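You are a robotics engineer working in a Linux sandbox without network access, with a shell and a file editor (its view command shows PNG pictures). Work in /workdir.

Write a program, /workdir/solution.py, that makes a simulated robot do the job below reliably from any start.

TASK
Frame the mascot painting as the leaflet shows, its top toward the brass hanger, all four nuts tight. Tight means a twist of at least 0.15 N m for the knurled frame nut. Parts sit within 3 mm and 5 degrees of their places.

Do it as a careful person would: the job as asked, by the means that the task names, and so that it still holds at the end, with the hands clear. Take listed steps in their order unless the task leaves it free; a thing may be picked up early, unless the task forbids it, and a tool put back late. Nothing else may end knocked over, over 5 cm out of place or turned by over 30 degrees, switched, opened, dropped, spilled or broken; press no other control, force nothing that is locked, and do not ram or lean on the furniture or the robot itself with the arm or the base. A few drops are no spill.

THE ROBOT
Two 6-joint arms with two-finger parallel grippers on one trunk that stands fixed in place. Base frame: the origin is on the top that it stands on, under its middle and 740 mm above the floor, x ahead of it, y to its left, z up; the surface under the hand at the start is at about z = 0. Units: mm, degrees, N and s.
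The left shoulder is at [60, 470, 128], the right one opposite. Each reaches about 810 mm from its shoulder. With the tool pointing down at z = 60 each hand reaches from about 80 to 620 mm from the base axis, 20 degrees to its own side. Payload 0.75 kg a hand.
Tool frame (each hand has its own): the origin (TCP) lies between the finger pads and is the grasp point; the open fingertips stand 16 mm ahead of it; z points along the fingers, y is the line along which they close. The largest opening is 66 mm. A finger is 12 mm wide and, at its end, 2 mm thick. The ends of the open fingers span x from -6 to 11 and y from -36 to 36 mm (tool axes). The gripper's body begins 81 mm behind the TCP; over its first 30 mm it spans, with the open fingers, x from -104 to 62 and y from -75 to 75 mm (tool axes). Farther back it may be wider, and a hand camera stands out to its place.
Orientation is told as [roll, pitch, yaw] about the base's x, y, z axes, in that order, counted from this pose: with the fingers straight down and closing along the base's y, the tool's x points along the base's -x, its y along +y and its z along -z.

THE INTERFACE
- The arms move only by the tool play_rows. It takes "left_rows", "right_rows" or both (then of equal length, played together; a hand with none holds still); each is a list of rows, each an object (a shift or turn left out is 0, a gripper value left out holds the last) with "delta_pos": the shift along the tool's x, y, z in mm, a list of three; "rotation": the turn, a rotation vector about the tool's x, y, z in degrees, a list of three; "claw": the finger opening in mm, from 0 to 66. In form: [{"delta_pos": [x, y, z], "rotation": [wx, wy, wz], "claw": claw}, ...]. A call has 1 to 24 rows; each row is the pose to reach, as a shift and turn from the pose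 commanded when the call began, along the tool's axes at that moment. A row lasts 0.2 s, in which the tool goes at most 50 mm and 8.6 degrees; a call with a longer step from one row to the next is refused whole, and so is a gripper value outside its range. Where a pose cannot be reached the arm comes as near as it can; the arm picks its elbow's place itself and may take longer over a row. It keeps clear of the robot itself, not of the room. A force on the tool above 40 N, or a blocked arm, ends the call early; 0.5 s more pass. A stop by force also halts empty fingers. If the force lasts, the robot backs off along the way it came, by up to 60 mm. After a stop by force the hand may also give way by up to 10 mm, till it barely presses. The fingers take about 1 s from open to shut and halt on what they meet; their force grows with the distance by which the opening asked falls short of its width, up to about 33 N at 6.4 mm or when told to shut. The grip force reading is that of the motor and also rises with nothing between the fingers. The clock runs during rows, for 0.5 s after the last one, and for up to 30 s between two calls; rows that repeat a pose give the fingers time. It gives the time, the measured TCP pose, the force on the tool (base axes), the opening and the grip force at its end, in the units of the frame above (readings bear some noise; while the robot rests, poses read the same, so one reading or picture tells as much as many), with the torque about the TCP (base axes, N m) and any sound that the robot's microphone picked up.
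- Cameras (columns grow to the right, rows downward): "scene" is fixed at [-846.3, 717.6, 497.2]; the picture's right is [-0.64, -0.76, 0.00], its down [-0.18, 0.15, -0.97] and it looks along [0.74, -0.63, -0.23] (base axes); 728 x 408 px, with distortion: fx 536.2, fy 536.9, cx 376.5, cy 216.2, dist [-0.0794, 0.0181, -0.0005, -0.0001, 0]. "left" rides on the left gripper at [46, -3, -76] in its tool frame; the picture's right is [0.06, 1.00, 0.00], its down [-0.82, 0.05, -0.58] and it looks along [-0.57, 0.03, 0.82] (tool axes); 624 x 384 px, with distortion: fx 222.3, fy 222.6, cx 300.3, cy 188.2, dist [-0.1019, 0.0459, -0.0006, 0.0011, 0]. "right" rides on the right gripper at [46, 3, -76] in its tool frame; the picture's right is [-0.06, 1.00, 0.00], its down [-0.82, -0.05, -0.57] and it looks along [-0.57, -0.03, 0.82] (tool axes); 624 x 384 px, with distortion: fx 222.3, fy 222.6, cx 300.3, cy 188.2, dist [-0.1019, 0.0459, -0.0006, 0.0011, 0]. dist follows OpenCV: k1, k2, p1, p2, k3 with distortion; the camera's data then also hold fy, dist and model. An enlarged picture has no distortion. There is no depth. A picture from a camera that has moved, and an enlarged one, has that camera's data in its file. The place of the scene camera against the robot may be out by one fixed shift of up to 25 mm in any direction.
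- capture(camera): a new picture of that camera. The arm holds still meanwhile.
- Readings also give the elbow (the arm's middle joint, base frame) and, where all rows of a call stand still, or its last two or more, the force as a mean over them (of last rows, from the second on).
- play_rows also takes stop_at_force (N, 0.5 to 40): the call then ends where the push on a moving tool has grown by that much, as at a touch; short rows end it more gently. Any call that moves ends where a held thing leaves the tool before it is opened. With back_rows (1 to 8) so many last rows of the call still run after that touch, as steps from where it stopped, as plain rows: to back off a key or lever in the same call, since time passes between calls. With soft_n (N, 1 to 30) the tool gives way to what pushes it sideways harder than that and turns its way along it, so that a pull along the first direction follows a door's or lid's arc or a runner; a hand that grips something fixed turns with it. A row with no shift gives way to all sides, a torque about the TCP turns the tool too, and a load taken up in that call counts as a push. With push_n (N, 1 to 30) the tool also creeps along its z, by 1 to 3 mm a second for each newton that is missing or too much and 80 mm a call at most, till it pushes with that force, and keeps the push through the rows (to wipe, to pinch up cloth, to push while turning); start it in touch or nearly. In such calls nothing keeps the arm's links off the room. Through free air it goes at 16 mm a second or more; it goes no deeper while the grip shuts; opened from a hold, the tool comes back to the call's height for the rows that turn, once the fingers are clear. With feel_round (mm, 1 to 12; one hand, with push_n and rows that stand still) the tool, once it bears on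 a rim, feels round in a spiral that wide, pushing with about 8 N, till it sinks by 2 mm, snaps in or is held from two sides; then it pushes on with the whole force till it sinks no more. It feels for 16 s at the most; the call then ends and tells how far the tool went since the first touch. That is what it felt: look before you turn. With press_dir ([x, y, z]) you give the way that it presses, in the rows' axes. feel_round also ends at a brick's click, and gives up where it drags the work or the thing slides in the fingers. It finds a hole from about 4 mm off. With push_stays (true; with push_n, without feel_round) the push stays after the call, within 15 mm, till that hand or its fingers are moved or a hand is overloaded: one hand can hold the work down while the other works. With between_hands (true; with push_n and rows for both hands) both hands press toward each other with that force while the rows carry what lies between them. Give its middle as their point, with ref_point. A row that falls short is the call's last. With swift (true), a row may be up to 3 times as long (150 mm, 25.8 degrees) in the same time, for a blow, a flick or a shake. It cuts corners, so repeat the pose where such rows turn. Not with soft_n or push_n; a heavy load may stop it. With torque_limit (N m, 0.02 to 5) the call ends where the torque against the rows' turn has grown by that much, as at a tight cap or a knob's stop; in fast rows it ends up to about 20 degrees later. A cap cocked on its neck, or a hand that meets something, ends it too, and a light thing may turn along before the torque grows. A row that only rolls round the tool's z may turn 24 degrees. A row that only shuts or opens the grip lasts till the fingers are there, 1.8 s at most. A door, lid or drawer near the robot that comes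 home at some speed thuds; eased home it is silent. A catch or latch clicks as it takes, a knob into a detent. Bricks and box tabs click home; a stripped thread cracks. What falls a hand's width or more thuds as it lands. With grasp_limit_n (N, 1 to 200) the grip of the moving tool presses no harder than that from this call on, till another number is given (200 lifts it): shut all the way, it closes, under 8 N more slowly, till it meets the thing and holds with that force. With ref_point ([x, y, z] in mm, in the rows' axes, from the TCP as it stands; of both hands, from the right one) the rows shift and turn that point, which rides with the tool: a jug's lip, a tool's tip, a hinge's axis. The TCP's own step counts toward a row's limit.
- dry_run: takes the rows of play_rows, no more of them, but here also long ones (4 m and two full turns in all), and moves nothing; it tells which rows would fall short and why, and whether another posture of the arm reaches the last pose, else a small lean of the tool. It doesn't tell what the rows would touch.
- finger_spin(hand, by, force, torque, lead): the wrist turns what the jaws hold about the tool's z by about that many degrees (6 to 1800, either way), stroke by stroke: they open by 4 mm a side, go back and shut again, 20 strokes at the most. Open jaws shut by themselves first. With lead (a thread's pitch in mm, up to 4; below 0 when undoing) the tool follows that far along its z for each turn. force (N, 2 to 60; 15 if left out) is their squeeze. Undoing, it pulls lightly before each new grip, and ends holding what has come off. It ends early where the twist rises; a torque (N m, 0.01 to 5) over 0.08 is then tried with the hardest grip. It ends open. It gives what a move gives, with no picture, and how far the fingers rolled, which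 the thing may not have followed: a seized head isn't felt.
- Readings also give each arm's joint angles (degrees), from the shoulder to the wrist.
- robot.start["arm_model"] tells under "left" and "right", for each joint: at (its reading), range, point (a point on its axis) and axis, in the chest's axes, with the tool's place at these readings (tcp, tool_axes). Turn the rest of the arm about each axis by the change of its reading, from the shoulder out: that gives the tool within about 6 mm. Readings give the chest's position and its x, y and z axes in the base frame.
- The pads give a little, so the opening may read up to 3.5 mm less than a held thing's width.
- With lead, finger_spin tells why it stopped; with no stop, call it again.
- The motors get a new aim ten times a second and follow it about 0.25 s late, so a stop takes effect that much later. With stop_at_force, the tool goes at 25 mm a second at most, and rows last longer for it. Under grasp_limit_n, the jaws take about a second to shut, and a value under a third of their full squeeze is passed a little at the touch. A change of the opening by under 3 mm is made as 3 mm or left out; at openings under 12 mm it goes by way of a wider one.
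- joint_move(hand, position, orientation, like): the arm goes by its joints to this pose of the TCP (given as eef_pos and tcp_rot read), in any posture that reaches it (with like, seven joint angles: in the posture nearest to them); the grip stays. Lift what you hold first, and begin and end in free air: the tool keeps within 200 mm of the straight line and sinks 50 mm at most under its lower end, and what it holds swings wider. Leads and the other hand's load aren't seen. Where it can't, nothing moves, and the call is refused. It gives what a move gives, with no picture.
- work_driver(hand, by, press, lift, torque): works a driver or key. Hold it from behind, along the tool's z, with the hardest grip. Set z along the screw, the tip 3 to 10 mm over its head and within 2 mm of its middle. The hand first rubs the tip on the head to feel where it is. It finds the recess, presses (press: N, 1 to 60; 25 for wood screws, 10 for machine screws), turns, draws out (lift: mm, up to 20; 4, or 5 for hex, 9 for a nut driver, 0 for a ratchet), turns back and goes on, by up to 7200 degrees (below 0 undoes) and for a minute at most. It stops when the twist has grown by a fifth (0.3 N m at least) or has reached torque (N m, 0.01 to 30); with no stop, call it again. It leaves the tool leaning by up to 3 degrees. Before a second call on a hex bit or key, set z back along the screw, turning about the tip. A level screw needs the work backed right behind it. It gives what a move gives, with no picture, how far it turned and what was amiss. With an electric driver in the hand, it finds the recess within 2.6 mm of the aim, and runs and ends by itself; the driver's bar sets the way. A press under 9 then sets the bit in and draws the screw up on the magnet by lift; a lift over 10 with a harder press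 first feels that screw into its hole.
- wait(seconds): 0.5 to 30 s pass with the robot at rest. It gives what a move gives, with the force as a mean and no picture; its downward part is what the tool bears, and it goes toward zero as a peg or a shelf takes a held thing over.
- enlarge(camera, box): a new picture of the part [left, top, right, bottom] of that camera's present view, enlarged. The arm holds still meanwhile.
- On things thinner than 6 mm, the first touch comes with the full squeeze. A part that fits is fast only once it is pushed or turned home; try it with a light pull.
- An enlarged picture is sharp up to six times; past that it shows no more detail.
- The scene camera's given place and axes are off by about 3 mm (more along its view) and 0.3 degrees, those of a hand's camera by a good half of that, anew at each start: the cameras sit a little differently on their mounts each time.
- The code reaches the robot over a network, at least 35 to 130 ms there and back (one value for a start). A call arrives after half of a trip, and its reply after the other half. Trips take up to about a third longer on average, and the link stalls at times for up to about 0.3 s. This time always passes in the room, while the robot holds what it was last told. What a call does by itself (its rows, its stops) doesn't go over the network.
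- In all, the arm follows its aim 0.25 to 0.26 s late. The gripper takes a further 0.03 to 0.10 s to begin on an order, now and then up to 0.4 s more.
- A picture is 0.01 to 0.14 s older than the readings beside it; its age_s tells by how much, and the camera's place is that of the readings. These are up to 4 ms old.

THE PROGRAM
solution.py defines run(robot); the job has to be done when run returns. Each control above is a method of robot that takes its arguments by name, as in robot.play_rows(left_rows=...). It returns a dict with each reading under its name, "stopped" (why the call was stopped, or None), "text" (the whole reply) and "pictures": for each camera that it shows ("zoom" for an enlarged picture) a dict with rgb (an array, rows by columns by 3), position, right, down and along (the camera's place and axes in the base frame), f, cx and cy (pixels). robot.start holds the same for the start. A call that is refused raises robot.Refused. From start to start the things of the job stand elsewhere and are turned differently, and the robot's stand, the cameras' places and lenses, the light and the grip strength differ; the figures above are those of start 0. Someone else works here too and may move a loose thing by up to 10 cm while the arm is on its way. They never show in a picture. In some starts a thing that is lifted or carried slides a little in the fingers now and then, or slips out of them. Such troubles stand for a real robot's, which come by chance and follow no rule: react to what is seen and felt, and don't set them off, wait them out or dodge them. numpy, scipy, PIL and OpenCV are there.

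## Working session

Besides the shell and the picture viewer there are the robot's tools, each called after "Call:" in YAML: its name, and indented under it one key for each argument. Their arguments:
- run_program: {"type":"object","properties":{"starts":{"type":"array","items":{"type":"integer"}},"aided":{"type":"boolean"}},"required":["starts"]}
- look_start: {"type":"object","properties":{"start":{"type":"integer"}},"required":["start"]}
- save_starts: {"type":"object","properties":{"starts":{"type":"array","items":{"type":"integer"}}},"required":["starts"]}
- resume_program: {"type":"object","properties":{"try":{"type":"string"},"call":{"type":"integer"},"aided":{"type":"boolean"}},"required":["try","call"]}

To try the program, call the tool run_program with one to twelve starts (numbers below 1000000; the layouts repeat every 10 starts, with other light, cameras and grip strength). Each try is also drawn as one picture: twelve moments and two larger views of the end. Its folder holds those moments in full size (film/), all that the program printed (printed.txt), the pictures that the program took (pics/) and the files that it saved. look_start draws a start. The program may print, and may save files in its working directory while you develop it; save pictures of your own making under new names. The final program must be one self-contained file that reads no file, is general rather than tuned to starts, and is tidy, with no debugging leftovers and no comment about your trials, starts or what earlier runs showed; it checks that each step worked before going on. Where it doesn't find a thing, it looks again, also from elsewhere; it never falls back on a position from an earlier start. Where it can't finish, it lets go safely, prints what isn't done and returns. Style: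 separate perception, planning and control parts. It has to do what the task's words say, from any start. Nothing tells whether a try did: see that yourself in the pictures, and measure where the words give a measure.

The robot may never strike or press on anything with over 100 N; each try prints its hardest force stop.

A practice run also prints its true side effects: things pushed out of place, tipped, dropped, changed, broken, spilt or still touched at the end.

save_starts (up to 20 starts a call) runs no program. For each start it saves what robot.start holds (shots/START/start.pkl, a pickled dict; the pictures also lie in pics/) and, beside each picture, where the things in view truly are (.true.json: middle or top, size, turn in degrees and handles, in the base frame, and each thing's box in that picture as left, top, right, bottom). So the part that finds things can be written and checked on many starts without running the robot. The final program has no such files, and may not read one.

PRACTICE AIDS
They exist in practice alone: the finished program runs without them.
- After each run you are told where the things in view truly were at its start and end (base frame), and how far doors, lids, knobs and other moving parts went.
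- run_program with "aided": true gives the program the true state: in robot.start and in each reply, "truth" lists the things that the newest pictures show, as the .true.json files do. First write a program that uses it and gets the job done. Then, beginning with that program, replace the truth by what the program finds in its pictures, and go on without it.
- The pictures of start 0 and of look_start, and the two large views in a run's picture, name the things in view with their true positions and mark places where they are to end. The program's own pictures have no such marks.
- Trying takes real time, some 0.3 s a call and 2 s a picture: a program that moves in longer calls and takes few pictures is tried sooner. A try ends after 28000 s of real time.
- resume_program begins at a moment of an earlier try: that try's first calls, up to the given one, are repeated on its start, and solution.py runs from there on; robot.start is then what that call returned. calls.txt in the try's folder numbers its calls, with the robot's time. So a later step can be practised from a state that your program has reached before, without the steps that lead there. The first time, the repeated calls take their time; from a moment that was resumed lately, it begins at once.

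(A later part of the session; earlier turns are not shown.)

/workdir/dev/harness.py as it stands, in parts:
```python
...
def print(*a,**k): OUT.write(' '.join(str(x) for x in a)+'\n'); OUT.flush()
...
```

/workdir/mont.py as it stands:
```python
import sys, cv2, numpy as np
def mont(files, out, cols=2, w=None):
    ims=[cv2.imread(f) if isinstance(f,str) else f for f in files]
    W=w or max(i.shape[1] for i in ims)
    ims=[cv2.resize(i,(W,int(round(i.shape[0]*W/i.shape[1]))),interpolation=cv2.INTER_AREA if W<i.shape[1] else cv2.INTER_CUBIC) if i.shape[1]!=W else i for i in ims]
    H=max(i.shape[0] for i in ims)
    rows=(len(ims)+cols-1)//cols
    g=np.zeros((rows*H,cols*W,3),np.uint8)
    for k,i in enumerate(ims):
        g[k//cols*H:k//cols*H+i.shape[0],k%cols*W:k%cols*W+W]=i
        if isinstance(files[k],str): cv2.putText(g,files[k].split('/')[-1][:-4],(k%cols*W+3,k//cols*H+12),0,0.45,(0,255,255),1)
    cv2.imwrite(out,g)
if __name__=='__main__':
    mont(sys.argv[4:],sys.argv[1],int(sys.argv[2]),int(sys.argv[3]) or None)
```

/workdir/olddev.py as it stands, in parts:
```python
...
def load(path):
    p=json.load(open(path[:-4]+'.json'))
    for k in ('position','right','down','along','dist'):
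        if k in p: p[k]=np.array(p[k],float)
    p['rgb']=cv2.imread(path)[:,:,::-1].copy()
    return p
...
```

View /workdir/t.png

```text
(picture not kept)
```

```bash
cd /workdir && cat src/d_vision.py
```

```text
# ======================================================================================
# Perception: pictures and model fitting
# ======================================================================================

TABLE_HUE = np.array([-0.13, -0.16])
# Convex pieces of one finger in the tool frame, y counted from its pad, with some room to spare.
FINGER_PIECES = (
    [(-9, -2, 19), (10, -2, 19), (10, 5, 19), (-9, 5, 19), (17, -2, -30), (17, 24, -30), (-22, -1, -62), (-22, 20, -62)],
    [(19, 6, -29), (19, 48, -29), (26, 6, -45), (26, 48, -45), (22, 2, -70), (22, 48, -70),
     (-22, -1, -62), (-40, 48, -80), (-40, -1, -80)])


class View:
    """One picture, freed of distortion, with the pose of the camera that took it."""

    def __init__(self, picture, camera, hue=TABLE_HUE, mount=None, opening=0.0):
        self.camera, self.hue = camera, hue
        self.focal = np.array([picture["f"], picture.get("fy", picture["f"])], float)
        self.centre = np.array([picture["cx"], picture["cy"]], float)
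        self.rgb = np.asarray(picture["rgb"], np.float32)
        self.clear = np.ones(self.rgb.shape[:2], np.uint8)
        if np.any(picture.get("dist", 0)):
            self._straighten(np.asarray(picture["dist"], float))
        self.size = np.array(self.rgb.shape[1::-1])
        self.clear = cv2.erode(self.clear, np.ones((5, 5), np.uint8), borderValue=0)
        if mount is not None:
            for piece in FINGER_PIECES:
                for side in (1, -1):
                    self.hide(carry(camera @ inverse(mount), (np.array(piece) + [0, opening / 2, 0]) * [1, side, 1]))
        self._classes = {}

    def _straighten(self, dist, border=20):
        def matrix():
            return np.array([[self.focal[0], 0, self.centre[0]], [0, self.focal[1], self.centre[1]], [0, 0, 1]])
        before = matrix()
        self.centre = self.centre + border
        size = (self.rgb.shape[1] + 2 * border, self.rgb.shape[0] + 2 * border)
        maps = cv2.initUndistortRectifyMap(before, dist, None, matrix(), size, cv2.CV_32FC1)
        self.rgb = np.maximum(cv2.remap(self.rgb, *maps, cv2.INTER_CUBIC, borderMode=cv2.BORDER_REPLICATE), 0)
        self.clear = cv2.remap(self.clear, *maps, cv2.INTER_NEAREST)

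    @property
    def eye(self):
        return self.camera[:3, 3]

    def depth(self, points):
        return (np.asarray(points, float) - self.eye) @ self.camera[:3, 2]

    def project(self, points):
        local = (np.asarray(points, float) - self.eye) @ self.camera[:3, :3]
        return local[..., :2] / np.maximum(local[..., 2:], 3.0) * self.focal + self.centre

    def on_level(self, pixels, height):
        """Where the rays of pixels meet a level plane."""
        flat = (np.asarray(pixels, float) - self.centre) / self.focal
        rays = np.concatenate([flat, np.ones(flat.shape[:-1] + (1,))], -1) @ self.camera[:3, :3].T
        return self.eye + rays * (height - self.eye[2]) / np.minimum(rays[..., 2:], -1e-3)

    def hide(self, corners):
        """Leaves out the part of the picture that a convex body covers."""
        hull = cv2.convexHull(np.clip(self.project(corners), -2e4, 2e4).astype(np.int32))
        cv2.fillConvexPoly(self.clear, hull, 0)

    def shows(self, points):
        return read_pixels(self.clear, self.project(points), cv2.INTER_NEAREST) > 0

    def hues(self):
        """Red and blue against green on a log scale, counted from the table's colour."""
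        logs = np.log(cv2.GaussianBlur(self.rgb, (0, 0), 0.8) + 4)
        return logs[..., 0] - logs[..., 1] - self.hue[0], logs[..., 2] - logs[..., 1] - self.hue[1]

    def mask(self, name):
        """1 where the picture has the named colour class, else 0."""
        if not self._classes:
            red, blue = self.hues()
            light = self.rgb.max(2)
            wood = (blue < -0.07) & (blue > 0.1 - 1.3 * red) & (light > 30)
            classes = {
                "panel": wood & (red > 0.33) & (red < 0.9),
                "wood": wood & (red > 0.22) & (red < 0.9),
                "red": (red > np.where(blue > 0.02, 0.62, 0.8)) & (blue > -0.45) & (light > 45),
                "brass": (red > 0.1) & (red < 0.7) & (blue < -0.12 - 0.9 * red) & (light > 45),
                "pale": (red > 0.08) & (red < 0.36) & (blue > -0.12) & (blue < 0.22) & (light > 85),
                "table": (np.abs(red + 0.02) < 0.08) & (np.abs(blue) < 0.09) & (light > 50) & (self.rgb[..., 0] < 228),
                "glare": (self.rgb[..., 0] > 228) & (red > 0.06) & (blue < 0.16),
                "dark": light < 70}
            self._classes = {key: value.astype(np.float32) for key, value in classes.items()}
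        return self._classes[name]

    def share(self, name, points):
        """The part of the points in sight that have the named colour; nan if none is in sight."""
        seen = self.shows(points)
        return read_pixels(self.mask(name), self.project(points))[seen].mean() if seen.any() else np.nan


def read_pixels(image, pixels, how=cv2.INTER_LINEAR):
    pixels = np.clip(pixels, -3e4, 3e4).astype(np.float32)
    shape = pixels.shape[:-1]
    grid = pixels.reshape(shape[0], -1, 2)
    return cv2.remap(image, grid[..., 0], grid[..., 1], how).reshape(shape + image.shape[2:])


def table_hue(view):
    """The colour of the table top as this camera renders it."""
    hues = np.stack(view.hues(), -1)[(view.rgb[..., 1] > 70) & (view.clear > 0)]
    middle = np.zeros(2)
    for radius in (0.1, 0.08, 0.06, 0.05):
        near = np.linalg.norm(hues - middle, axis=1) < radius
        if near.sum() > 500:
            middle = np.median(hues[near], 0)
    return view.hue + middle


class Edges:
    """Short pieces of a model's edges: middles, directions, outward normals and lengths."""

    def __init__(self, middle, along, out, length):
        self.middle, self.along, self.out, self.length = middle, along, out, length

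    def __add__(self, other):
        return Edges(*(np.concatenate(pair) for pair in zip(self.arrays(), other.arrays())))

    def __radd__(self, _):
        return self

    def arrays(self):
        return self.middle, self.along, self.out, self.length

    def only(self, keep):
        return Edges(*(array[keep] for array in self.arrays()))

    def moved(self, shift):
        return Edges(self.middle + shift, self.along, self.out, self.length)

    def carried(self, frame):
        return Edges(carry(frame, self.middle), self.along @ frame[:3, :3].T, self.out @ frame[:3, :3].T, self.length)

    def flipped(self):
        return Edges(self.middle, self.along, -self.out, self.length)

    def facing(self, eye):
        return np.sum((eye - self.middle) * self.out, 1) > 0


def line_edges(first, last, out, spacing=8.0):
    first, last = np.asarray(first, float), np.asarray(last, float)
    length = np.linalg.norm(last - first)
    count = max(1, int(round(length / spacing)))
    middle = first + (last - first) * ((np.arange(count) + 0.5) / count)[:, None]
    return Edges(middle, np.tile(unit(last - first), (count, 1)), np.tile(out, (count, 1)).astype(float),
                 np.full(count, length / count))


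def rectangle_edges(half, spacing=8.0):
    corners = rectangle(half)
    return sum(line_edges(a, b, np.cross(unit(b - a), UP), spacing) for a, b in zip(corners, np.roll(corners, -1, 0)))


def circle(radius, count):
    angles = (np.arange(count) + 0.5) * 2 * np.pi / count
    return radius * np.stack([np.cos(angles), np.sin(angles), np.zeros(count)], 1)


def circle_edges(centre, radius, count):
    out = circle(1.0, count)
    return Edges(centre + radius * out, np.cross(UP, out), out, np.full(count, min(0.4, 6.3 / count) * radius))


def outline(contour, thickness, eye):
    """Of a flat body's two rims, everywhere the one that is seen against the background."""
    upper = thickness / 2 * np.sign(eye[2])
    return contour.moved(np.where(contour.facing(eye), -upper, upper)[:, None] * UP)


def near_rim(contour, thickness, eye):
    return contour.moved(thickness / 2 * np.sign(eye[2]) * UP)


def flank_edges(foot, height, radius, eye, spacing=4.0):
    """The two sides of an upright cylinder as seen from the eye."""
    side = unit(np.cross(UP, eye - foot))
    return sum(line_edges(foot + radius * out, foot + radius * out + height * UP, out, spacing) for out in (side, -side))


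def find_edges(view, frame, edges, colour, reach, faint):
    """Searches across each edge piece, up to `reach` mm, for the border of a colour class, or for
    any change of colour. Gives the pieces found, their pixels, their normals and their weights."""
    middle = carry(frame, edges.middle)
    at = view.project(middle)
    half = view.project(middle + edges.along @ frame[:3, :3].T * edges.length[:, None] / 2) - at
    normal = unit(half[:, ::-1] * [1, -1])
    normal *= np.where(np.sum((view.project(middle + edges.out @ frame[:3, :3].T) - at) * normal, 1) < 0, -1, 1)[:, None]
    span = np.clip(reach * view.focal[0] / np.maximum(view.depth(middle), 30), 1.8, 60)
    pitch = 0.5 if span.max() < 16 else 1.0
    offsets = np.arange(-span.max() - 3, span.max() + 3, pitch)
    line = at[:, None] + offsets[None, :, None] * normal[:, None]
    band = line[:, :, None] + np.linspace(-0.85, 0.85, 7)[None, None, :, None] * half[:, None, None]
    profile = read_pixels(view.rgb if colour is None else view.mask(colour), band).mean(2)
    slope = gaussian_filter1d(profile, 1.5, axis=1, order=1) / pitch
    strength = np.linalg.norm(slope, axis=2) / faint if colour is None else -slope / 0.06
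    free = read_pixels(view.clear, line, cv2.INTER_NEAREST) > 0
    peak = np.zeros_like(free)
    peak[:, 1:-1] = (strength[:, 1:-1] >= strength[:, :-2]) & (strength[:, 1:-1] > strength[:, 2:])
    peak &= free & (strength > 1) & (np.abs(offsets) <= span[:, None])
    merit = np.where(peak, np.sqrt(np.abs(strength)) * np.exp(-0.7 * (offsets / span[:, None]) ** 2), 0)
    in_sight = view.shows(middle) & (view.depth(middle) > 30)
    rows = np.flatnonzero((merit.max(1) > 0) & in_sight)
    best = merit[rows].argmax(1)
    before, top, after = (strength[rows, best + k] for k in (-1, 0, 1))
    offset = offsets[best] + pitch * 0.5 * (before - after) / np.minimum(before - 2 * top + after, -1e-6)
    weight = np.clip(top / 2.5, 0, 1) / np.maximum(span[rows] / 4, 0.45)
    return edges.middle[rows], at[rows] + offset[:, None] * normal[rows], normal[rows] * weight[:, None], in_sight.sum()


class Fit:
    """A fitted pose, its information matrix, and how many edge pieces were in sight and matched."""

    def __init__(self, frame, information, in_sight, matched):
        self.frame, self.information, self.in_sight, self.matched = frame, information, in_sight, matched
        self.quality = matched / max(in_sight, 1)


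def fit_edges(views, model, guess, spread, reaches, begin=None, faint=2.5):
    """Moves a model from its guessed pose onto the edges in the views.

    model(eye) lists (edges, colour class) as seen from a point in the model's frame; `spread` is
    how far the guess may be off along and about the model's axes."""
    frame = guess if begin is None else begin
    firmness = 1 / np.asarray(spread, float) ** 2
    result = Fit(frame, np.zeros((6, 6)), 0, 0)
    for reach in reaches:
        found = [(view,) + find_edges(view, frame, edges, colour, reach, faint) for view in views
                 for edges, colour in model(carry(inverse(frame), view.eye)) if len(edges.middle)]
        if sum(len(item[1]) for item in found) < 4:
            return Fit(frame, np.zeros((6, 6)), sum(item[4] for item in found), 0)

        def misses(trial):
            return np.concatenate([np.sum((view.project(carry(trial, points)) - pixels) * normals, 1)
                                   for view, points, pixels, normals, _ in found])

        miss = misses(frame)
        slope = np.stack([(misses(frame @ step(0.01 * axis)) - miss) / 0.01 for axis in np.eye(6)], 1)
        off, change = step_between(guess, frame), np.zeros(6)
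        for softness in (3.0, 2.0, 1.5, 1.0, 1.0, 1.0):
            weight = 1 / (1 + ((miss + slope @ change) / softness) ** 2) ** 2
            information = slope.T @ (slope * weight[:, None])
            change = -np.linalg.solve(information + np.diag(firmness), slope.T @ (weight * miss) + firmness * off)
        frame = frame @ step(change)
        result = Fit(frame, information, sum(item[4] for item in found), int(np.sum(np.abs(misses(frame)) < 1.5)))
    return result


def fit_nearby(view, model, guess, spread, reach, pitch, reaches):
    """The best fit from beginnings all round the guessed pose, `pitch` apart."""
    offsets = pitch * np.arange(-(reach // pitch), reach // pitch + 1)
    fits = [fit_edges([view], model, guess @ pose(offset), spread, reaches) for offset in lattice(offsets, offsets, 0)]
    return max(fits, key=lambda fit: fit.matched)


def top_map(views, colour, height, low, high, cell):
    """The colour class as seen from above on a level plane: 1 for it, -1 against, 0 if unseen."""
    x, y = np.meshgrid(np.arange(low[0], high[0], cell), np.arange(low[1], high[1], cell), indexing="ij")
    points = np.stack([x, y, np.full(x.shape, height)], -1)
    result, best = np.zeros(x.shape, np.float32), np.zeros(x.shape)
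    for view in views:
        steep = unit(view.eye - points)[..., 2] * view.shows(points) * (view.depth(points) > 30)
        result = np.where(steep > best, 2 * read_pixels(view.mask(colour), view.project(points)) - 1, result)
        best = np.maximum(best, steep)
    return result.astype(np.float32)


def search_flat(views, colour, height, half, window=None, low=(-200, -650), high=(620, 550), yaws=range(-90, 90, 5)):
    """The best place of a level rectangle or ring of one colour, with a score up to 1."""
    cell = 4.0
    seen = top_map(views, colour, height, low, high, cell)
    radius = int((np.hypot(*half) + 12) / cell)
    x, y = cell * np.mgrid[-radius:radius + 1, -radius:radius + 1]
    best = (-np.inf, None)
    for yaw in yaws:
        local = np.abs(np.stack([x, y], -1) @ turn([0, 0, yaw])[:2, :2])
        body = (local < half).all(-1) & ~(local < (window or 0)).all(-1)
        around = (local < np.add(half, 14)).all(-1) & ~body
        template = (0.7 * body / body.sum() - 0.3 * around / around.sum()).astype(np.float32)
        _, score, _, (column, row) = cv2.minMaxLoc(cv2.matchTemplate(seen, template, cv2.TM_CCORR))
        if score > best[0]:
            best = (score, flat_pose([low[0] + (row + radius) * cell, low[1] + (column + radius) * cell, height], yaw))
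    return best


def search_standing(views, samples, centre, reach, yaws):
    """The best place and turn of a thing that stands on the table, with a score up to 1.

    `samples` lists (points of the thing, what each colour class counts there)."""
    votes = [(view, points, sum(worth * view.mask(name) for name, worth in colours.items()) * view.clear)
             for view in views for points, colours in samples]
    offsets = np.arange(-reach, reach + 1, 10.0)
    trials = np.stack(np.meshgrid(centre[0] + offsets, centre[1] + offsets, yaws), -1).reshape(-1, 3)
    nearby = np.stack(np.meshgrid(*[np.arange(-2.0, 3)] * 3), -1).reshape(-1, 3)
    for blur in (4.0, 2.0, 1.0):
        turns = Rotation.from_euler("z", trials[:, 2:], degrees=True).as_matrix().astype(np.float32)
        places = (trials * [1, 1, 0])[:, None]
        scores = np.zeros(len(trials))
        for view, points, image in votes:
            image = cv2.GaussianBlur(image, (0, 0), blur)
            for part in np.array_split(np.arange(len(trials)), len(trials) // 8000 + 1):
                scores[part] += read_pixels(image, view.project(points @ turns[part].transpose(0, 2, 1) + places[part])).mean(1)
        best = trials[np.argsort(-scores)[:5]]
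        trials = (best[:, None] + nearby * [blur, blur, blur / 2]).reshape(-1, 3)
    return scores.max() / len(votes), flat_pose(best[0] * [1, 1, 0], best[0, 2])


def search_rectangles(view, frame, halves, reach, swing):
    """Slides and turns rectangles about one middle in the plane of a frame, onto edges however faint.
    Gives the part of their length that lies on an edge, and the pose."""
    size = np.max(halves, axis=0).astype(int) + reach + 12
    grid = np.stack(np.meshgrid(np.arange(-size[0], size[0] + 1), np.arange(-size[1], size[1] + 1), 0, indexing="ij"), -1)[:, :, 0]
    smooth = cv2.GaussianBlur(view.rgb, (0, 0), max(0.5, 0.6 * view.focal[0] / view.depth(frame[:3, 3])))
    best = (-np.inf, frame)
    for yaw in np.arange(-swing, swing + 0.1, 1.0):
        turned = frame @ flat_pose([0, 0, 0], yaw)
        pixels = view.project(carry(turned, grid))
        image = read_pixels(smooth, pixels)
        seen = cv2.erode(read_pixels(view.clear, pixels, cv2.INTER_NEAREST), np.ones((5, 5), np.uint8)) > 0
        score = 0
        for order in ((0, 1), (1, 0)):
            rise = np.linalg.norm(np.gradient(cv2.blur(image.transpose(order + (2,)), (15, 1)), axis=0), axis=2)
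            crest = rise - cv2.morphologyEx(rise, cv2.MORPH_OPEN, np.ones((7, 1), np.uint8))
            edge = np.where(seen.transpose(order), np.clip(crest - 0.5, 0, 1), 0.3).astype(np.float32)
            edge = cv2.blur(cv2.dilate(edge, np.ones((3, 1), np.uint8)), (1, 3))
            row, column = size[list(order)]
            for half in halves:
                across, along = np.round(half).astype(int)[list(order)]
                sums = cv2.boxFilter(edge, -1, (2 * along + 1, 1), normalize=False)
                for line in (row - across, row + across):
                    score = score + sums[line - reach:line + reach + 1, column - reach:column + reach + 1].transpose(order)
        if score.max() > best[0]:
            best = (score.max(), turned @ pose(np.r_[np.subtract(np.unravel_index(score.argmax(), score.shape), reach), 0]))
    return best[0] / (4 * np.sum(halves)), best[1]
```

```bash
cd /workdir && cat src/e_find.py
```

```text
# ======================================================================================
# Perception: the things of the job
# ======================================================================================

def panel_outline(eye):
    return [(outline(rectangle_edges(HALF), PANEL.thickness, eye), "panel")]


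def stud_edges(eye, lowest):
    """The studs above a height, in the panel's frame."""
    edges = 0
    for hole in HOLES:
        rim = circle_edges(hole + (STUD_TOP - 1 - PANEL_MIDDLE) * UP, STUD_RADIUS, 12)
        edges += rim.only(~rim.facing(eye))
        edges += flank_edges(hole + (lowest + 1 - PANEL_MIDDLE) * UP, STUD_TOP - lowest - 2, STUD_RADIUS, eye)
    return edges


def bare_panel(eye):
    return [(near_rim(rectangle_edges(HALF), PANEL.thickness, eye) + stud_edges(eye, PANEL_TOP), None)]


def aim_at_panel(view, panel):
    """The panel's pose swung about the camera to where the picture shows it; for a camera whose
    direction is some degrees off."""
    rim = panel_outline(carry(inverse(panel), view.eye))[0][0]
    inner = view.project(carry(panel, np.vstack([rim.middle - 7 * rim.out, rectangle_edges(HALF / 2).middle])))
    outer = view.project(carry(panel, rim.middle + 7 * rim.out))
    pixels = np.vstack([inner, outer])
    signs = np.r_[np.ones(len(inner)), -np.ones(len(outer))]
    votes = (2 * view.mask("panel") - 1) * view.clear
    rays = np.c_[(pixels - view.centre) / view.focal, np.ones(len(pixels))]
    swings = np.stack(np.meshgrid(np.arange(-9, 9.1, 0.75), np.arange(-9, 9.1, 0.75), [-6, -3, 0, 3, 6]), -1).reshape(-1, 3)
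    rays = np.einsum("kij,nj->kni", Rotation.from_rotvec(swings, degrees=True).as_matrix(), rays)
    scores = read_pixels(votes, rays[..., :2] / np.maximum(rays[..., 2:], 0.05) * view.focal + view.centre) @ signs
    return view.camera @ pose(rotation=turn(swings[scores.argmax()])) @ inverse(view.camera) @ panel


def sight_bare_panel(view, panel):
    """Fits the bare panel in a view whose camera pose may be known only roughly."""
    loose, aimed = [25, 25, 25, 6, 6, 6], aim_at_panel(view, panel)
    guesses = [panel, aimed] + [fit_edges([view], model, aimed, spread, reaches).frame for model, spread, reaches in (
        (panel_outline, loose, (20, 14, 10, 6)), (panel_outline, [3, 3, 3, 0.3, 0.3, 0.5], (10, 8, 6)), (bare_panel, loose, (12, 9, 7)))]
    fits = [fit_edges([view], bare_panel, guess, loose, (5, 4, 3, 2, 1.5, 1.5)) for guess in guesses]
    return max(fits, key=lambda fit: fit.matched)


def calibrate(sightings, panel):
    """Finds the errors of the arms and the panel's pose that make all sightings of the panel agree.

    A sighting is (arm model, joints, the panel in the camera's frame, information matrix).
    Sets the errors in the models; gives the panel's pose and each sighting's disagreement."""
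    models = list(dict.fromkeys(sighting[0] for sighting in sightings))
    count = len(ERROR_SPREAD)
    prepared = []
    for model, joints, seen, information in sightings:
        # Play in the joints, as it shows at the panel, is added to each sighting's own uncertainty.
        base = inverse(model.read_pose(joints) @ model.read_mount)
        play = np.stack([step_between(seen, base @ model.read_pose(joints + wobble) @ model.read_mount @ seen)
                         for wobble in np.diag(JOINT_PLAY)], 1)
        spread = 2 * np.linalg.inv(information + 1e-4 * np.eye(6)) + play @ play.T + np.diag([0.1] * 3 + [0.003] * 3)
        prepared.append((models.index(model), joints, model.weight_torques(joints), seen,
                         np.linalg.cholesky(np.linalg.inv(spread)).T))

    def panel_at(values):
        return flat_pose([values[0], values[1], PANEL_MIDDLE], values[2])

    def disagreements(values):
        rows = []
        for index, joints, torques, seen, weight in prepared:
            model, errors = models[index], values[3 + index * count:3 + (index + 1) * count]
            rows.append(weight @ step_between(panel_at(values), model.true_pose(joints, errors, torques) @ model.mount(errors) @ seen))
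        return np.array(rows)

    values = np.concatenate([[panel[0, 3], panel[1, 3], yaw_of(panel)]] + [model.errors for model in models])
    trust = np.ones((len(prepared), 1))
    for _ in range(3):
        values = least_squares(lambda v: np.r_[(trust * disagreements(v)).ravel(),
                                               (v[3:].reshape(-1, count) - ERROR_MEAN).ravel() / np.tile(ERROR_SPREAD, len(models))],
                               values, method="lm", xtol=1e-4, ftol=1e-3).x
        sizes = np.linalg.norm(disagreements(values), axis=1)
        trust = 1 / np.sqrt(1 + (sizes[:, None] / 5) ** 4)
    for index, model in enumerate(models):
        model.errors = values[3 + index * count:3 + (index + 1) * count]
    return panel_at(values), sizes


class Calibration:
    """Gathers views of the bare panel, and keeps the arms' models and the panel's pose in line with them."""

    def __init__(self, panel):
        self.panel, self.models, self.sightings, self.misfits = panel, {}, {}, {}

    def use(self, model, view):
        self.models[view] = model
        view.camera = model.true_pose(view.joints) @ model.mount()
        fit = sight_bare_panel(view, self.panel)
        if fit.quality > 0.62:
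            self.sightings[view] = model, view.joints, inverse(view.camera) @ fit.frame, fit.information
            self.panel, misfits = calibrate(list(self.sightings.values()), self.panel)
            self.misfits = dict(zip(self.sightings, misfits))
        trace("sight", fit.quality, np.round(list(self.misfits.values()), 1), self.panel[:2, 3], yaw_of(self.panel))

    def doubtful(self, limit):
        return [view for view in self.models if self.misfits.get(view, np.inf) > limit]

    def review(self):
        """Fits the views that disagree once more, now that the others tell better where to begin."""
        for _ in range(2):
            for view in self.doubtful(3):
                self.use(self.models[view], view)


def without_panel(view, panel, riser, top):
    """The view with the panel left out, along with its riser, its hanger and what is on it."""
    view.hide(np.vstack([carry(panel, box(HALF + 2, -6, top - PANEL_MIDDLE + 1)), carry(riser, box(RISER_HALF, -PANEL_MIDDLE, -6))]))
    view.hide(carry(panel, box((20, 20), -4, 4) + (HALF[0] + 14) * X_AXIS))
    for hole in HOLES:
        view.hide(carry(panel, hole + box((6, 6), 0, STUD_TOP - PANEL_MIDDLE + 2)))
    return view


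def without_layer(view, layer, margin=25):
    """The view with a layer that is held in front of the camera, if there is one, left out."""
    if layer is not None:
        view.hide(carry(layer, box(HALF + margin, -6, 6)))
    return view


def search_stand(views, opaque, centre, reach, yaws):
    """Rough pose of the stand, with pale sheets in the given slots."""
    samples = [(lattice(np.linspace(-62, 62, 5), np.linspace(-62, 62, 7), 14), {"wood": 1, "table": -1}),
               (rectangle_edges((84, 84), 24).middle + 14 * UP, {"wood": -1, "table": 0.5, "pale": 0.5})]
    border = rectangle_edges(HALF - 6, 24).middle
    for slot in opaque:
        samples.append((carry(in_slot(slot), border[border[:, 0] > -40]), {"pale": 1, "table": -1}))
    return search_standing(views, samples, centre, reach, yaws)


def standing_sheet(part, eye):
    """The top edge and the upper part of both ends of a sheet, in its own frame."""
    rim = rectangle_edges(HALF, 10)
    top, ends = rim.only(rim.out[:, 0] > 0.5), rim.only((np.abs(rim.out[:, 1]) > 0.5) & (rim.middle[:, 0] > -50))
    edges = top.moved(part.thickness / 2 * UP) + top.moved(-part.thickness / 2 * UP)
    for sign in (-1, 1):
        corner = np.array([HALF[0], sign * HALF[1], 0])
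        edges += line_edges(corner - 0.8 * UP, corner + 0.8 * UP, sign * Y_AXIS, 0.8)
    return edges + outline(ends, part.thickness, eye) if abs(eye[2]) > 15 else edges


def fit_stand(view, guess, sheets):
    """Fits the stand's rails and the pale sheets in it; `sheets` tells the slot of each sheet."""
    opaque = {part: slot for part, slot in sheets.items() if part.colour}
    rail = rectangle_edges((STAND_HALF, (RAIL_TO - RAIL_FROM) / 2), 12)
    rails = sum(rail.moved([0, slot + side * (RAIL_FROM + RAIL_TO) / 2, STAND_TOP]) for slot in SLOTS for side in (-1, 1))
    base = rectangle_edges((STAND_HALF, STAND_HALF), 7)
    base = base.only(np.abs(base.middle[:, 1:2] - SLOTS).min(1) > RAIL_TO + 4)

    def unhidden(edges, eye):
        for slot in opaque.values():
            level = edges.middle + (eye - edges.middle) * (STAND_FLOOR + 2 * HALF[0] - STAND_TOP) / (eye[2] - STAND_TOP)
            edges = edges.only((level[:, 1] - slot) * np.sign(edges.middle[:, 1] - slot) > 5)
        return edges

    def sheet_edges(eye):
        return [(standing_sheet(part, carry(inverse(in_slot(slot)), eye)).carried(in_slot(slot + 2)), None)
                for part, slot in opaque.items()]

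    def rough(eye):
        ends = rails.only(np.abs(rails.out[:, 0]) > 0.5)
        return [(unhidden(ends + outline(base, STAND_FLOOR, eye).moved(STAND_FLOOR / 2 * UP), eye), None)] + sheet_edges(eye)

    def fine(eye):
        return rough(eye) + [(unhidden(rails.only(np.abs(rails.out[:, 1]) > 0.5), eye), None)]

    spread = [20, 20, 0.5, 0.1, 0.1, 8]
    begin = fit_edges([view], rough, guess, spread, (12, 8, 5, 4)).frame
    return fit_edges([view], fine, guess, spread, (3, 2.5, 2), begin)


def fit_standing_sheet(view, part, guess):
    return fit_edges([view], lambda eye: [(standing_sheet(part, eye), None)], guess, [0.7, 5, 3, 1, 0.3, 0.1], (6, 4, 2, 1.5))


def plate_model(part, holes=True):
    """Edge model of a layer that is seen from its face."""
    def model(eye):
        contour = rectangle_edges(HALF, 10)
        if part.window:
            contour += rectangle_edges(part.window, 10).flipped()
        if holes:
            contour += sum(circle_edges(hole, HOLE_RADIUS, 10) for hole in HOLES).flipped()
        edges = outline(contour, part.thickness, eye) if part.thickness < 4 else near_rim(contour, part.thickness, eye)
        if part.picture:
            edges += near_rim(rectangle_edges(part.picture, 10), part.thickness, eye)
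        return [(edges, None)]
    return model


def stack_model(top):
    """Edge model of the studs and of the uppermost opaque part on them, in the panel's frame."""
    level = face_height(top)
    height = (level - top.thickness / 2 - PANEL_MIDDLE) * UP

    def model(eye):
        rims = sum(rectangle_edges(half) for half in (HALF, top.window, top.picture) if half is not None)
        return [(near_rim(rims, top.thickness, eye - height).moved(height) + stud_edges(eye, level), None)]
    return model


def fit_stack(view, guess, top, reach=12, swing=6):
    """Fits the panel by what lies uppermost on it."""
    level = face_height(top)
    face = pose((level - PANEL_MIDDLE) * UP)
    halves = [half for half in (HALF, top.window, top.picture) if half is not None]
    begin = search_rectangles(view, guess @ face, halves, reach, swing)[1] @ inverse(face)
    return fit_edges([view], stack_model(top), begin, [3, 3, 2, 0.5, 0.5, 1], (3, 2, 1.5, 1))


def find_stack(view, near, top):
    """Rough pose of the panel, by the colour of what lies uppermost on it, with a score up to 1."""
    middle = face_height(top) - top.thickness / 2
    score, guess = search_flat([view], top.colour, middle, HALF, top.window or top.picture,
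                               near[:2, 3] - 280, near[:2, 3] + 280, yaw_of(near) + np.arange(-40, 41, 4))

    def model(eye):
        return [(outline(rectangle_edges(HALF), top.thickness, eye), top.colour)]

    return score, levelled(fit_edges([view], model, guess, [5, 5, 0.01, 0.01, 0.01, 3], (8, 5, 3)).frame, PANEL_MIDDLE)


def fit_studs(views, guess, level):
    """Fits the panel by its studs alone, since the layers have a millimetre of play on them."""
    return fit_edges(views, lambda eye: [(stud_edges(eye, level), None)], guess, [0.7, 0.7, 0.1, 0.02, 0.02, 0.3], (1.8, 1.2, 0.8))


def fit_corner(view, guess, top):
    """Fits the corner of the frame around a stud. Poses are those of the stud's top."""
    hole = top * [1, 1, 0]
    rims = (rectangle_edges(HALF, 3) + rectangle_edges(FRAME.window, 3)).moved(-hole)
    edges = rims.only(np.linalg.norm(rims.middle, axis=1) < 50) + circle_edges(np.zeros(3), HOLE_RADIUS, 16)
    edges = edges.moved((STACK_TOP - STUD_TOP) * UP)
    return fit_nearby(view, lambda eye: [(edges, None)], guess, [2, 2, 1, 0.2, 0.2, 0.7], 4, 2, (1.6, 1.2, 0.8, 0.5, 0.4))


def fit_stud(view, corner, top):
    """Fits the top of a stud within the frame's hole, in which it has a millimetre of play."""
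    def stud(eye):
        return [(stud_edges(eye + top, STACK_TOP).moved(-top) + circle_edges(np.zeros(3), STUD_RADIUS - 1, 10), None)]

    return fit_nearby(view, stud, corner, [0.7, 0.7, 0.02, 0.02, 0.02, 0.02], 1, 1, (1, 0.6, 0.4))


def is_bare(view, stud):
    """Whether a fitted stud is in plain sight, with no brass of a nut round it."""
    return stud.quality > 0.65 and view.share("brass", carry(stud.frame, circle(8, 16) + (STACK_TOP - STUD_TOP) * UP)) < 0.3


def fit_layer(view, part, guess, reach, swing):
    """Fits a layer that is seen from its face, and is off its guessed pose mostly within its own plane."""
    face = pose(part.thickness / 2 * UP)
    halves = [half for half in (HALF, part.window, part.picture) if half is not None]
    begin = search_rectangles(view, guess @ face, halves, reach, swing)[1] @ inverse(face)
    spread, faint = [2, 2, 2, 1.5, 1, 1], 2.5 if part.colour else 0.8
    rough = fit_edges([view], plate_model(part, holes=False), begin, spread, (3, 2, 1.5), faint=faint)
    return fit_edges([view], plate_model(part), begin, spread, (1.2, 0.8), rough.frame, faint)


def fit_drooping_layer(view, part, guess, reach, swing):
    """The same for a layer that is held on its right and may hang or be propped up on its left."""
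    fits = [fit_layer(view, part, guess, reach, swing)]
    if fits[0].quality < (0.7 if part is FRAME else 0.55):
        hinge = carry(guess, [0, HOLES[0, 1], 0])
        fits += [fit_layer(view, part, swung(guess, hinge, tilt * guess[:3, 0]), reach, swing) for tilt in (-8, -4, 4)]
    return max(fits, key=lambda fit: fit.matched)


def frame_outline(eye):
    return [(outline(rectangle_edges(HALF) + rectangle_edges(FRAME.window).flipped(), FRAME.thickness, eye), "red")]


def fit_frame(views, guess):
    return fit_edges(views, frame_outline, guess, [10, 10, 1.5, 0.3, 0.3, 5], (10, 6, 4, 3))


def find_frame(views):
    """The red frame where it lies on the table, or None."""
    score, guess = search_flat(views, "red", FRAME.thickness / 2, HALF, FRAME.window)
    return levelled(fit_frame(views, guess).frame, guess[2, 3]) if score > 0.4 else None


class FreeTable:
    """The table on the right as far as the leaflet and the table's edge, beyond which all is pale."""
    LOW, HIGH, CELL = np.array([-200, -700]), np.array([640, 60]), 4.0

    def __init__(self, views):
        pale = (top_map(views, "pale", 0, self.LOW, self.HIGH, self.CELL) > 0).astype(np.uint8)
        _, blobs, stats, _ = cv2.connectedComponentsWithStats(cv2.morphologyEx(pale, cv2.MORPH_OPEN, np.ones((2, 2), np.uint8)))
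        pale = cv2.morphologyEx(((blobs > 0) & (stats[blobs, cv2.CC_STAT_AREA] > 300)).astype(np.uint8),
                                cv2.MORPH_CLOSE, np.ones((17, 17), np.uint8))
        self.distance = self.CELL * (cv2.distanceTransform(1 - pale, cv2.DIST_L2, 3) - cv2.distanceTransform(pale, cv2.DIST_L2, 3))

    def gaps(self, points):
        """How far points are from its border, which is taken to lean back like the leaflet."""
        cells = np.clip((points[..., :2] - self.LOW) // self.CELL, 0, np.subtract(self.distance.shape, 1)).astype(int)
        flat = self.distance[cells[..., 0], cells[..., 1]] - 5
        return np.maximum(flat, 0.8 * flat + 0.6 * points[..., 2])


def find_nuts(views, height=0.0, low=(-140, -560), high=(480, 60)):
    """Places of nuts that stand on a level, the likeliest first."""
    cell, radius = 2.0, 12
    brass, glare, pale, table = (np.maximum(top_map(views, name, height + 9, low, high, cell), 0)
                                 for name in ("brass", "glare", "pale", "table"))
    distance = cell * np.hypot(*np.mgrid[-radius:radius + 1, -radius:radius + 1])

    def mean(image, where):
        return cv2.filter2D(image, -1, (where / where.sum()).astype(np.float32))

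    disc, ring = distance < 11, (distance > 17) & (distance < 24)
    shiny = np.maximum(brass, glare)
    score = (mean(shiny, disc) - mean(np.maximum(shiny, pale), ring)) * np.minimum(mean(table, ring) / 0.3, 1)
    found = []
    while score.max() > 0.25:
        row, column = np.unravel_index(score.argmax(), score.shape)
        found.append(np.array([low[0] + row * cell, low[1] + column * cell, height + NUT_HEIGHT / 2]))
        cv2.circle(score, (int(column), int(row)), 10, -1, -1)
    return found


def nut_model(eye):
    knurl, top = outline(circle_edges(np.zeros(3), NUT_RADIUS, 24), 8.8, eye).moved(1.1 * UP), NUT_HEIGHT / 2 * UP
    return [(knurl + circle_edges(top, NUT_FACE, 24) + circle_edges(top, NUT_BORE, 12), None)]


def fit_nut(view, guess, reach, rise, lean):
    """Fits a nut that is up to `reach` beside its guessed pose, and about `rise` above or below it."""
    rough = fit_nearby(view, nut_model, guess, [4, 4, rise / 4, 0.05, 0.05, 0.01], reach, 5, (4, 3, 2, 1))
    return fit_edges([view], nut_model, rough.frame, [2, 2, rise, lean, lean, 0.01], (0.8, 0.5, 0.4))


def is_nut(view, fit):
    """Whether a fit is a true one. From low down, fewer of a nut's edges stand out."""
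    from_above = angle_between(view.eye - fit.frame[:3, 3], UP) < 55
    return fit.quality > (0.55 if from_above else 0.45) and fit.in_sight > 30


def nuts_on_stack(view, panel):
    """The corners whose studs carry a nut, and the places of nuts that lie loose on the pane or the frame."""
    def seen(place, reach):
        fit = fit_nut(view, pose(place), reach, 0.1, 0.1)
        face = carry(fit.frame, circle(7, 16) + NUT_HEIGHT / 2 * UP)
        return fit.frame[:3, 3] if is_nut(view, fit) and view.share("red", face) < 0.3 else None

    studs = carry(levelled(panel, NUT_SEAT), HOLES)
    mounted = [corner for corner, stud in enumerate(studs) if any(seen(stud + gap * UP, 0) is not None for gap in (0, 4, 8))]
    for corner in mounted:
        view.hide(studs[corner] + box((13, 13), -7, 15))
    loose = []
    for level in (STACK_TOP, seat_height(FRAME)):
        places = carry(levelled(panel, level + NUT_HEIGHT), lattice(np.arange(-78, 79, 3), np.arange(-99, 100, 3), 0))
        inside = (np.abs(carry(inverse(panel), places))[:, :2] < np.subtract(FRAME.window, 6)).all(1)
        places = places[inside == (level < STACK_TOP)]
        shiny = np.maximum(view.mask("brass"), view.mask("glare")) * view.clear
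        inner, outer = (read_pixels(shiny, view.project(places[:, None] + circle(radius, 16))).mean(1) for radius in (7, 17))
        score = np.where(inner > 0.7, 2 * inner - outer, 0)
        for _ in range(12):
            if score.max() > 0:
                place = places[score.argmax()]
                score[np.linalg.norm(places - place, axis=1) < 12] = 0
                loose.append(seen(place - NUT_HEIGHT / 2 * UP, 5))
    loose = [place for place in loose if place is not None]
    mounted += [corner for corner, stud in enumerate(studs) if any(np.linalg.norm(place - stud) < 10 for place in loose)]
    return mounted, [place for place in loose if np.linalg.norm(place - studs, axis=1).min() >= 10]
```

```bash
cd /workdir && cat lib.py | head -50; cat > slips.py <<'E'
import pickle,glob,sys,numpy as np
np.set_printoptions(suppress=True,precision=0,linewidth=200)
for d in sorted(sum([glob.glob('runs/%s_*'%a) for a in sys.argv[1:]],[])):
    try: st,log,V=pickle.load(open(d+'/log.pkl','rb'))
    except Exception: continue
    for i,(n,kw,r) in enumerate(log):
        if isinstance(r,dict) and r.get('stopped') and 'held thing' in r['stopped']:
            side='left' if 'left_rows' in kw else 'right'
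            print(d[5:],i+1,side,np.array(r[side+'_eef_pos']),[l for l in r['text'].split('\n') if 'ound' in l or 'thud' in l])
            def tr(rng):
                o={}
                for j in rng:
                    if 0<=j<len(log) and isinstance(log[j][2],dict):
                        for t in log[j][2].get('truth') or []: o.setdefault((t['name'],tuple(t['centre'])),(j+1,t['yaw'],t['tilt']))
                return o
            a=tr(range(i-60,i)); b=tr(range(i,i+22))
            for k in b:
                if not any(k[0]==q[0] and np.linalg.norm(np.subtract(k[1],q[1]))<4 for q in a): print('    ',k,b[k])
E
python3 slips.py 040 048 050
```

```text
import glob, pickle, sys, time
for f in sorted(glob.glob('/workdir/src/[a-h]_*.py')): exec(compile(open(f).read(),f,'exec'))
from mont import mont
np.set_printoptions(suppress=True,linewidth=220,precision=2)
def draw(view,model,frame,s=2,im=None,col=(0,0,255)):
    if im is None:
        im=np.clip(view.rgb[:,:,::-1]*(0.6+0.4*view.clear[...,None]),0,255).astype(np.uint8); im=cv2.resize(im,None,fx=s,fy=s,interpolation=cv2.INTER_CUBIC)
    if model:
      for e,_ in model(carry(inverse(frame),view.eye)):
        for p in view.project(carry(frame,e.middle)):
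            if np.abs(p).max()<3000: cv2.circle(im,tuple(np.round(((p+.5)*s-.5)*8).astype(int).tolist()),8,col,-1,cv2.LINE_AA,3)
    return im
def mkview(model,pic,q,hue=TABLE_HUE,opening=66):
    j=model.solve(camera_pose(pic)@inverse(model.read_mount),q)
    if j is None: j=q
    v=View(pic,model.true_pose(j)@model.mount(),hue,model.mount(),opening); v.joints=j; return v

def loadrun(name):
    d=glob.glob('/workdir/runs/'+name+'*')[0]
    st,log,views=pickle.load(open(d+'/log.pkl','rb'))
    files=[f for f in sorted(glob.glob(d+'/pics/*.png'),key=lambda f:int(f.split('/')[-1].split('_')[0])) if '/000_' not in f and 'scene' not in f]
    files=files[len(files)-len(views):]
    class Views:
        meta=views; dir=d
        def __len__(s): return len(views)
        def file(s,i): return files[i]
        def __getitem__(s,i):
            m=views[i]; p=dict(m['meta']); p['rgb']=cv2.imread(files[i])[:,:,::-1]
            v=View(p,m['camera'],m['hue'],m['mount'],m['opening']); v.joints=m['joints']; v.tool=m['camera']@inverse(m['mount']); v.side=m['side']; return v
    assert len(files)==len(views),(len(files),len(views))
    return st,log,Views()
def dataset(s):
    st,log,truth=pickle.load(open(f'/workdir/runs/008_start{s}/log.pkl','rb')); caps=[e for e in log if e[0]=='cap']
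    _,err,P,hue=pickle.load(open('/workdir/cal10.pkl','rb'))[s]
    M={k:ArmModel(st,k) for k in ('left','right')}
    for k in M: M[k].errors=err[k]
    return (lambda i: mkview(M[caps[i][1]],caps[i][4],caps[i][3],hue[caps[i][1]])),P,M
def masks(v):
    im=np.zeros(v.rgb.shape,np.uint8)+np.uint8([90,0,90])
    for n,c in (('table',(0,120,0)),('dark',(0,0,0)),('pale',(255,255,255)),('wood',(60,140,200)),('red',(0,0,255)),('brass',(0,255,255))): im[v.mask(n)>0]=c
    return im

def rect(v,T,hx,hy,s=3,g=10):
    a,b=np.meshgrid(np.arange(-hx,hx,1/s),np.arange(-hy,hy,1/s))
    im=read_pixels(v.rgb,v.project(carry(T,np.stack([a,b,0*a],-1))))[:,:,::-1].clip(0,255).astype(np.uint8).copy()
    if g:
        for k in range(-(hx//g)*g,hx,g): cv2.line(im,(int((k+hx)*s),int(hy*s)-4),(int((k+hx)*s),int(hy*s)+4+6*(k%50==0)),(255,0,0))
        for k in range(-(hy//g)*g,hy,g): cv2.line(im,(int(hx*s)-4,int((k+hy)*s)),(int(hx*s)+4+6*(k%50==0),int((k+hy)*s)),(255,0,0))
    return im
040_start1 533 left [213. 130.  90.] []
     ('mascot painting', (145.0, 44.0, 54.0)) (533, -83.0, 0)
     ('cream window mount', (145.0, 44.0, 56.0)) (533, -83.0, 0)
     ('clear acrylic pane', (145.0, 44.0, 59.0)) (533, -83.0, 0)
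     ('red picture frame', (145.0, 45.0, 66.0)) (533, -82.0, 0)
     ('knurled frame nut', (91.0, -49.0, 79.0)) (533, -6.0, 0)
     ('knurled frame nut', (200.0, 139.0, 79.0)) (533, 113.0, 0)
     ('frame back panel', (160.0, 47.0, 61.0)) (533, -82.0, 0)
     ('mascot painting', (145.0, 45.0, 54.0)) (553, -82.0, 0)
     ('cream window mount', (145.0, 45.0, 56.0)) (553, -82.0, 0)
     ('clear acrylic pane', (145.0, 45.0, 59.0)) (553, -82.0, 0)
     ('knurled frame nut', (199.0, 140.0, 79.0)) (553, 113.0, 0)
     ('frame back panel', (159.0, 47.0, 61.0)) (553, -82.0, 0)
040_start2 255 right [ 264. -438.  121.] []
     ('red picture frame', (252.0, -359.0, 6.0)) (255, -80.0, 0)
     ('red picture frame', (252.0, -360.0, 6.0)) (273, -80.0, 0)
040_start2 655 right [  96. -143.   93.] []
     ('mascot painting', (169.0, -72.0, 53.0)) (655, -87.0, 0)
     ('cream window mount', (169.0, -72.0, 56.0)) (655, -87.0, 0)
     ('clear acrylic pane', (169.0, -72.0, 59.0)) (655, -87.0, 0)
     ('red picture frame', (170.0, -72.0, 66.0)) (655, -87.0, 0)
     ('knurled frame nut', (99.0, 11.0, 79.0)) (655, 42.0, 0)
     ('knurled frame nut', (240.0, -154.0, 79.0)) (655, 135.0, 0)
     ('knurled frame nut', (108.0, -161.0, 79.0)) (655, -15.0, 0)
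     ('frame back panel', (183.0, -71.0, 61.0)) (655, -87.0, 0)
     ('mascot painting', (169.0, -72.0, 54.0)) (674, -87.0, 0)
     ('cream window mount', (169.0, -73.0, 56.0)) (674, -87.0, 0)
     ('clear acrylic pane', (169.0, -73.0, 59.0)) (674, -87.0, 0)
     ('mascot painting', (169.0, -73.0, 54.0)) (675, -87.0, 0)
     ('clear acrylic pane', (170.0, -73.0, 59.0)) (675, -87.0, 0)
     ('knurled frame nut', (99.0, 10.0, 79.0)) (675, 43.0, 0)
     ('frame back panel', (184.0, -71.0, 61.0)) (675, -87.0, 0)
040_start4 509 left [214. 147.  93.] []
     ('mascot painting', (134.0, 72.0, 53.0)) (509, -93.0, 0)
     ('cream window mount', (134.0, 72.0, 56.0)) (509, -93.0, 0)
     ('clear acrylic pane', (134.0, 72.0, 59.0)) (509, -93.0, 0)
     ('red picture frame', (135.0, 72.0, 66.0)) (509, -93.0, 0)
     ('knurled frame nut', (63.0, -11.0, 79.0)) (509, -13.0, 0)
     ('knurled frame nut', (204.0, 154.0, 79.0)) (509, 57.0, 0)
     ('frame back panel', (148.0, 71.0, 61.0)) (509, -93.0, 0)
     ('knurled frame nut', (64.0, -11.0, 79.0)) (511, -13.0, 0)
     ('mascot painting', (134.0, 72.0, 54.0)) (514, -93.0, 0)
040_start9 502 right [ 223. -150.   92.] []
     ('mascot painting', (154.0, -43.0, 53.0)) (502, -91.0, 0)
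     ('cream window mount', (154.0, -43.0, 56.0)) (502, -91.0, 0)
     ('clear acrylic pane', (155.0, -42.0, 59.0)) (502, -91.0, 0)
     ('red picture frame', (155.0, -43.0, 66.0)) (502, -91.0, 0)
     ('knurled frame nut', (89.0, 45.0, 79.0)) (502, 58.0, 0)
     ('knurled frame nut', (219.0, -129.0, 79.0)) (502, -167.0, 0)
     ('frame back panel', (168.0, -42.0, 61.0)) (502, -91.0, 0)
048_start105 288 right [  11. -173.  113.] []
048_start111 317 right [156.  36. 173.] []
     ('knurled frame nut', (141.0, 40.0, 67.0)) (317, -120.0, 0)
     ('knurled frame nut', (141.0, 41.0, 67.0)) (334, -122.0, 0)
     ('knurled frame nut', (140.0, 39.0, 175.0)) (335, -122.0, 0)
     ('knurled frame nut', (119.0, -104.0, 315.0)) (336, -116.0, 32)
050_start112 241 right [ 215. -309.  145.] []
     ('red picture frame', (219.0, -292.0, 6.0)) (241, -77.0, 0)
     ('red picture frame', (220.0, -292.0, 6.0)) (261, -76.0, 0)
050_start113 192 left [205. 304. 276.] []
     ('clear acrylic pane', (298.0, 395.0, 18.0)) (192, 38.0, 10)
050_start114 256 right [ 260. -319.  117.] []
     ('red picture frame', (235.0, -249.0, 6.0)) (256, -69.0, 0)
     ('succulent', (665.0, -530.0, 53.0)) (271, 110.0, 0)
     ('red picture frame', (236.0, -249.0, 6.0)) (277, -69.0, 0)
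050_start114 770 left [132.  46. 183.] []
     ('knurled frame nut', (142.0, 53.0, 67.0)) (770, -31.0, 0)
     ('knurled frame nut', (142.0, 54.0, 170.0)) (788, -31.0, 0)
     ('knurled frame nut', (139.0, 43.0, 151.0)) (789, 59.0, 0)
     ('knurled frame nut', (139.0, 43.0, 78.0)) (790, 59.0, 0)
050_start117 636 right [ -18. -323.   96.] []
     ('knurled frame nut', (-28.0, -297.0, 7.0)) (636, 165.0, 180)
```

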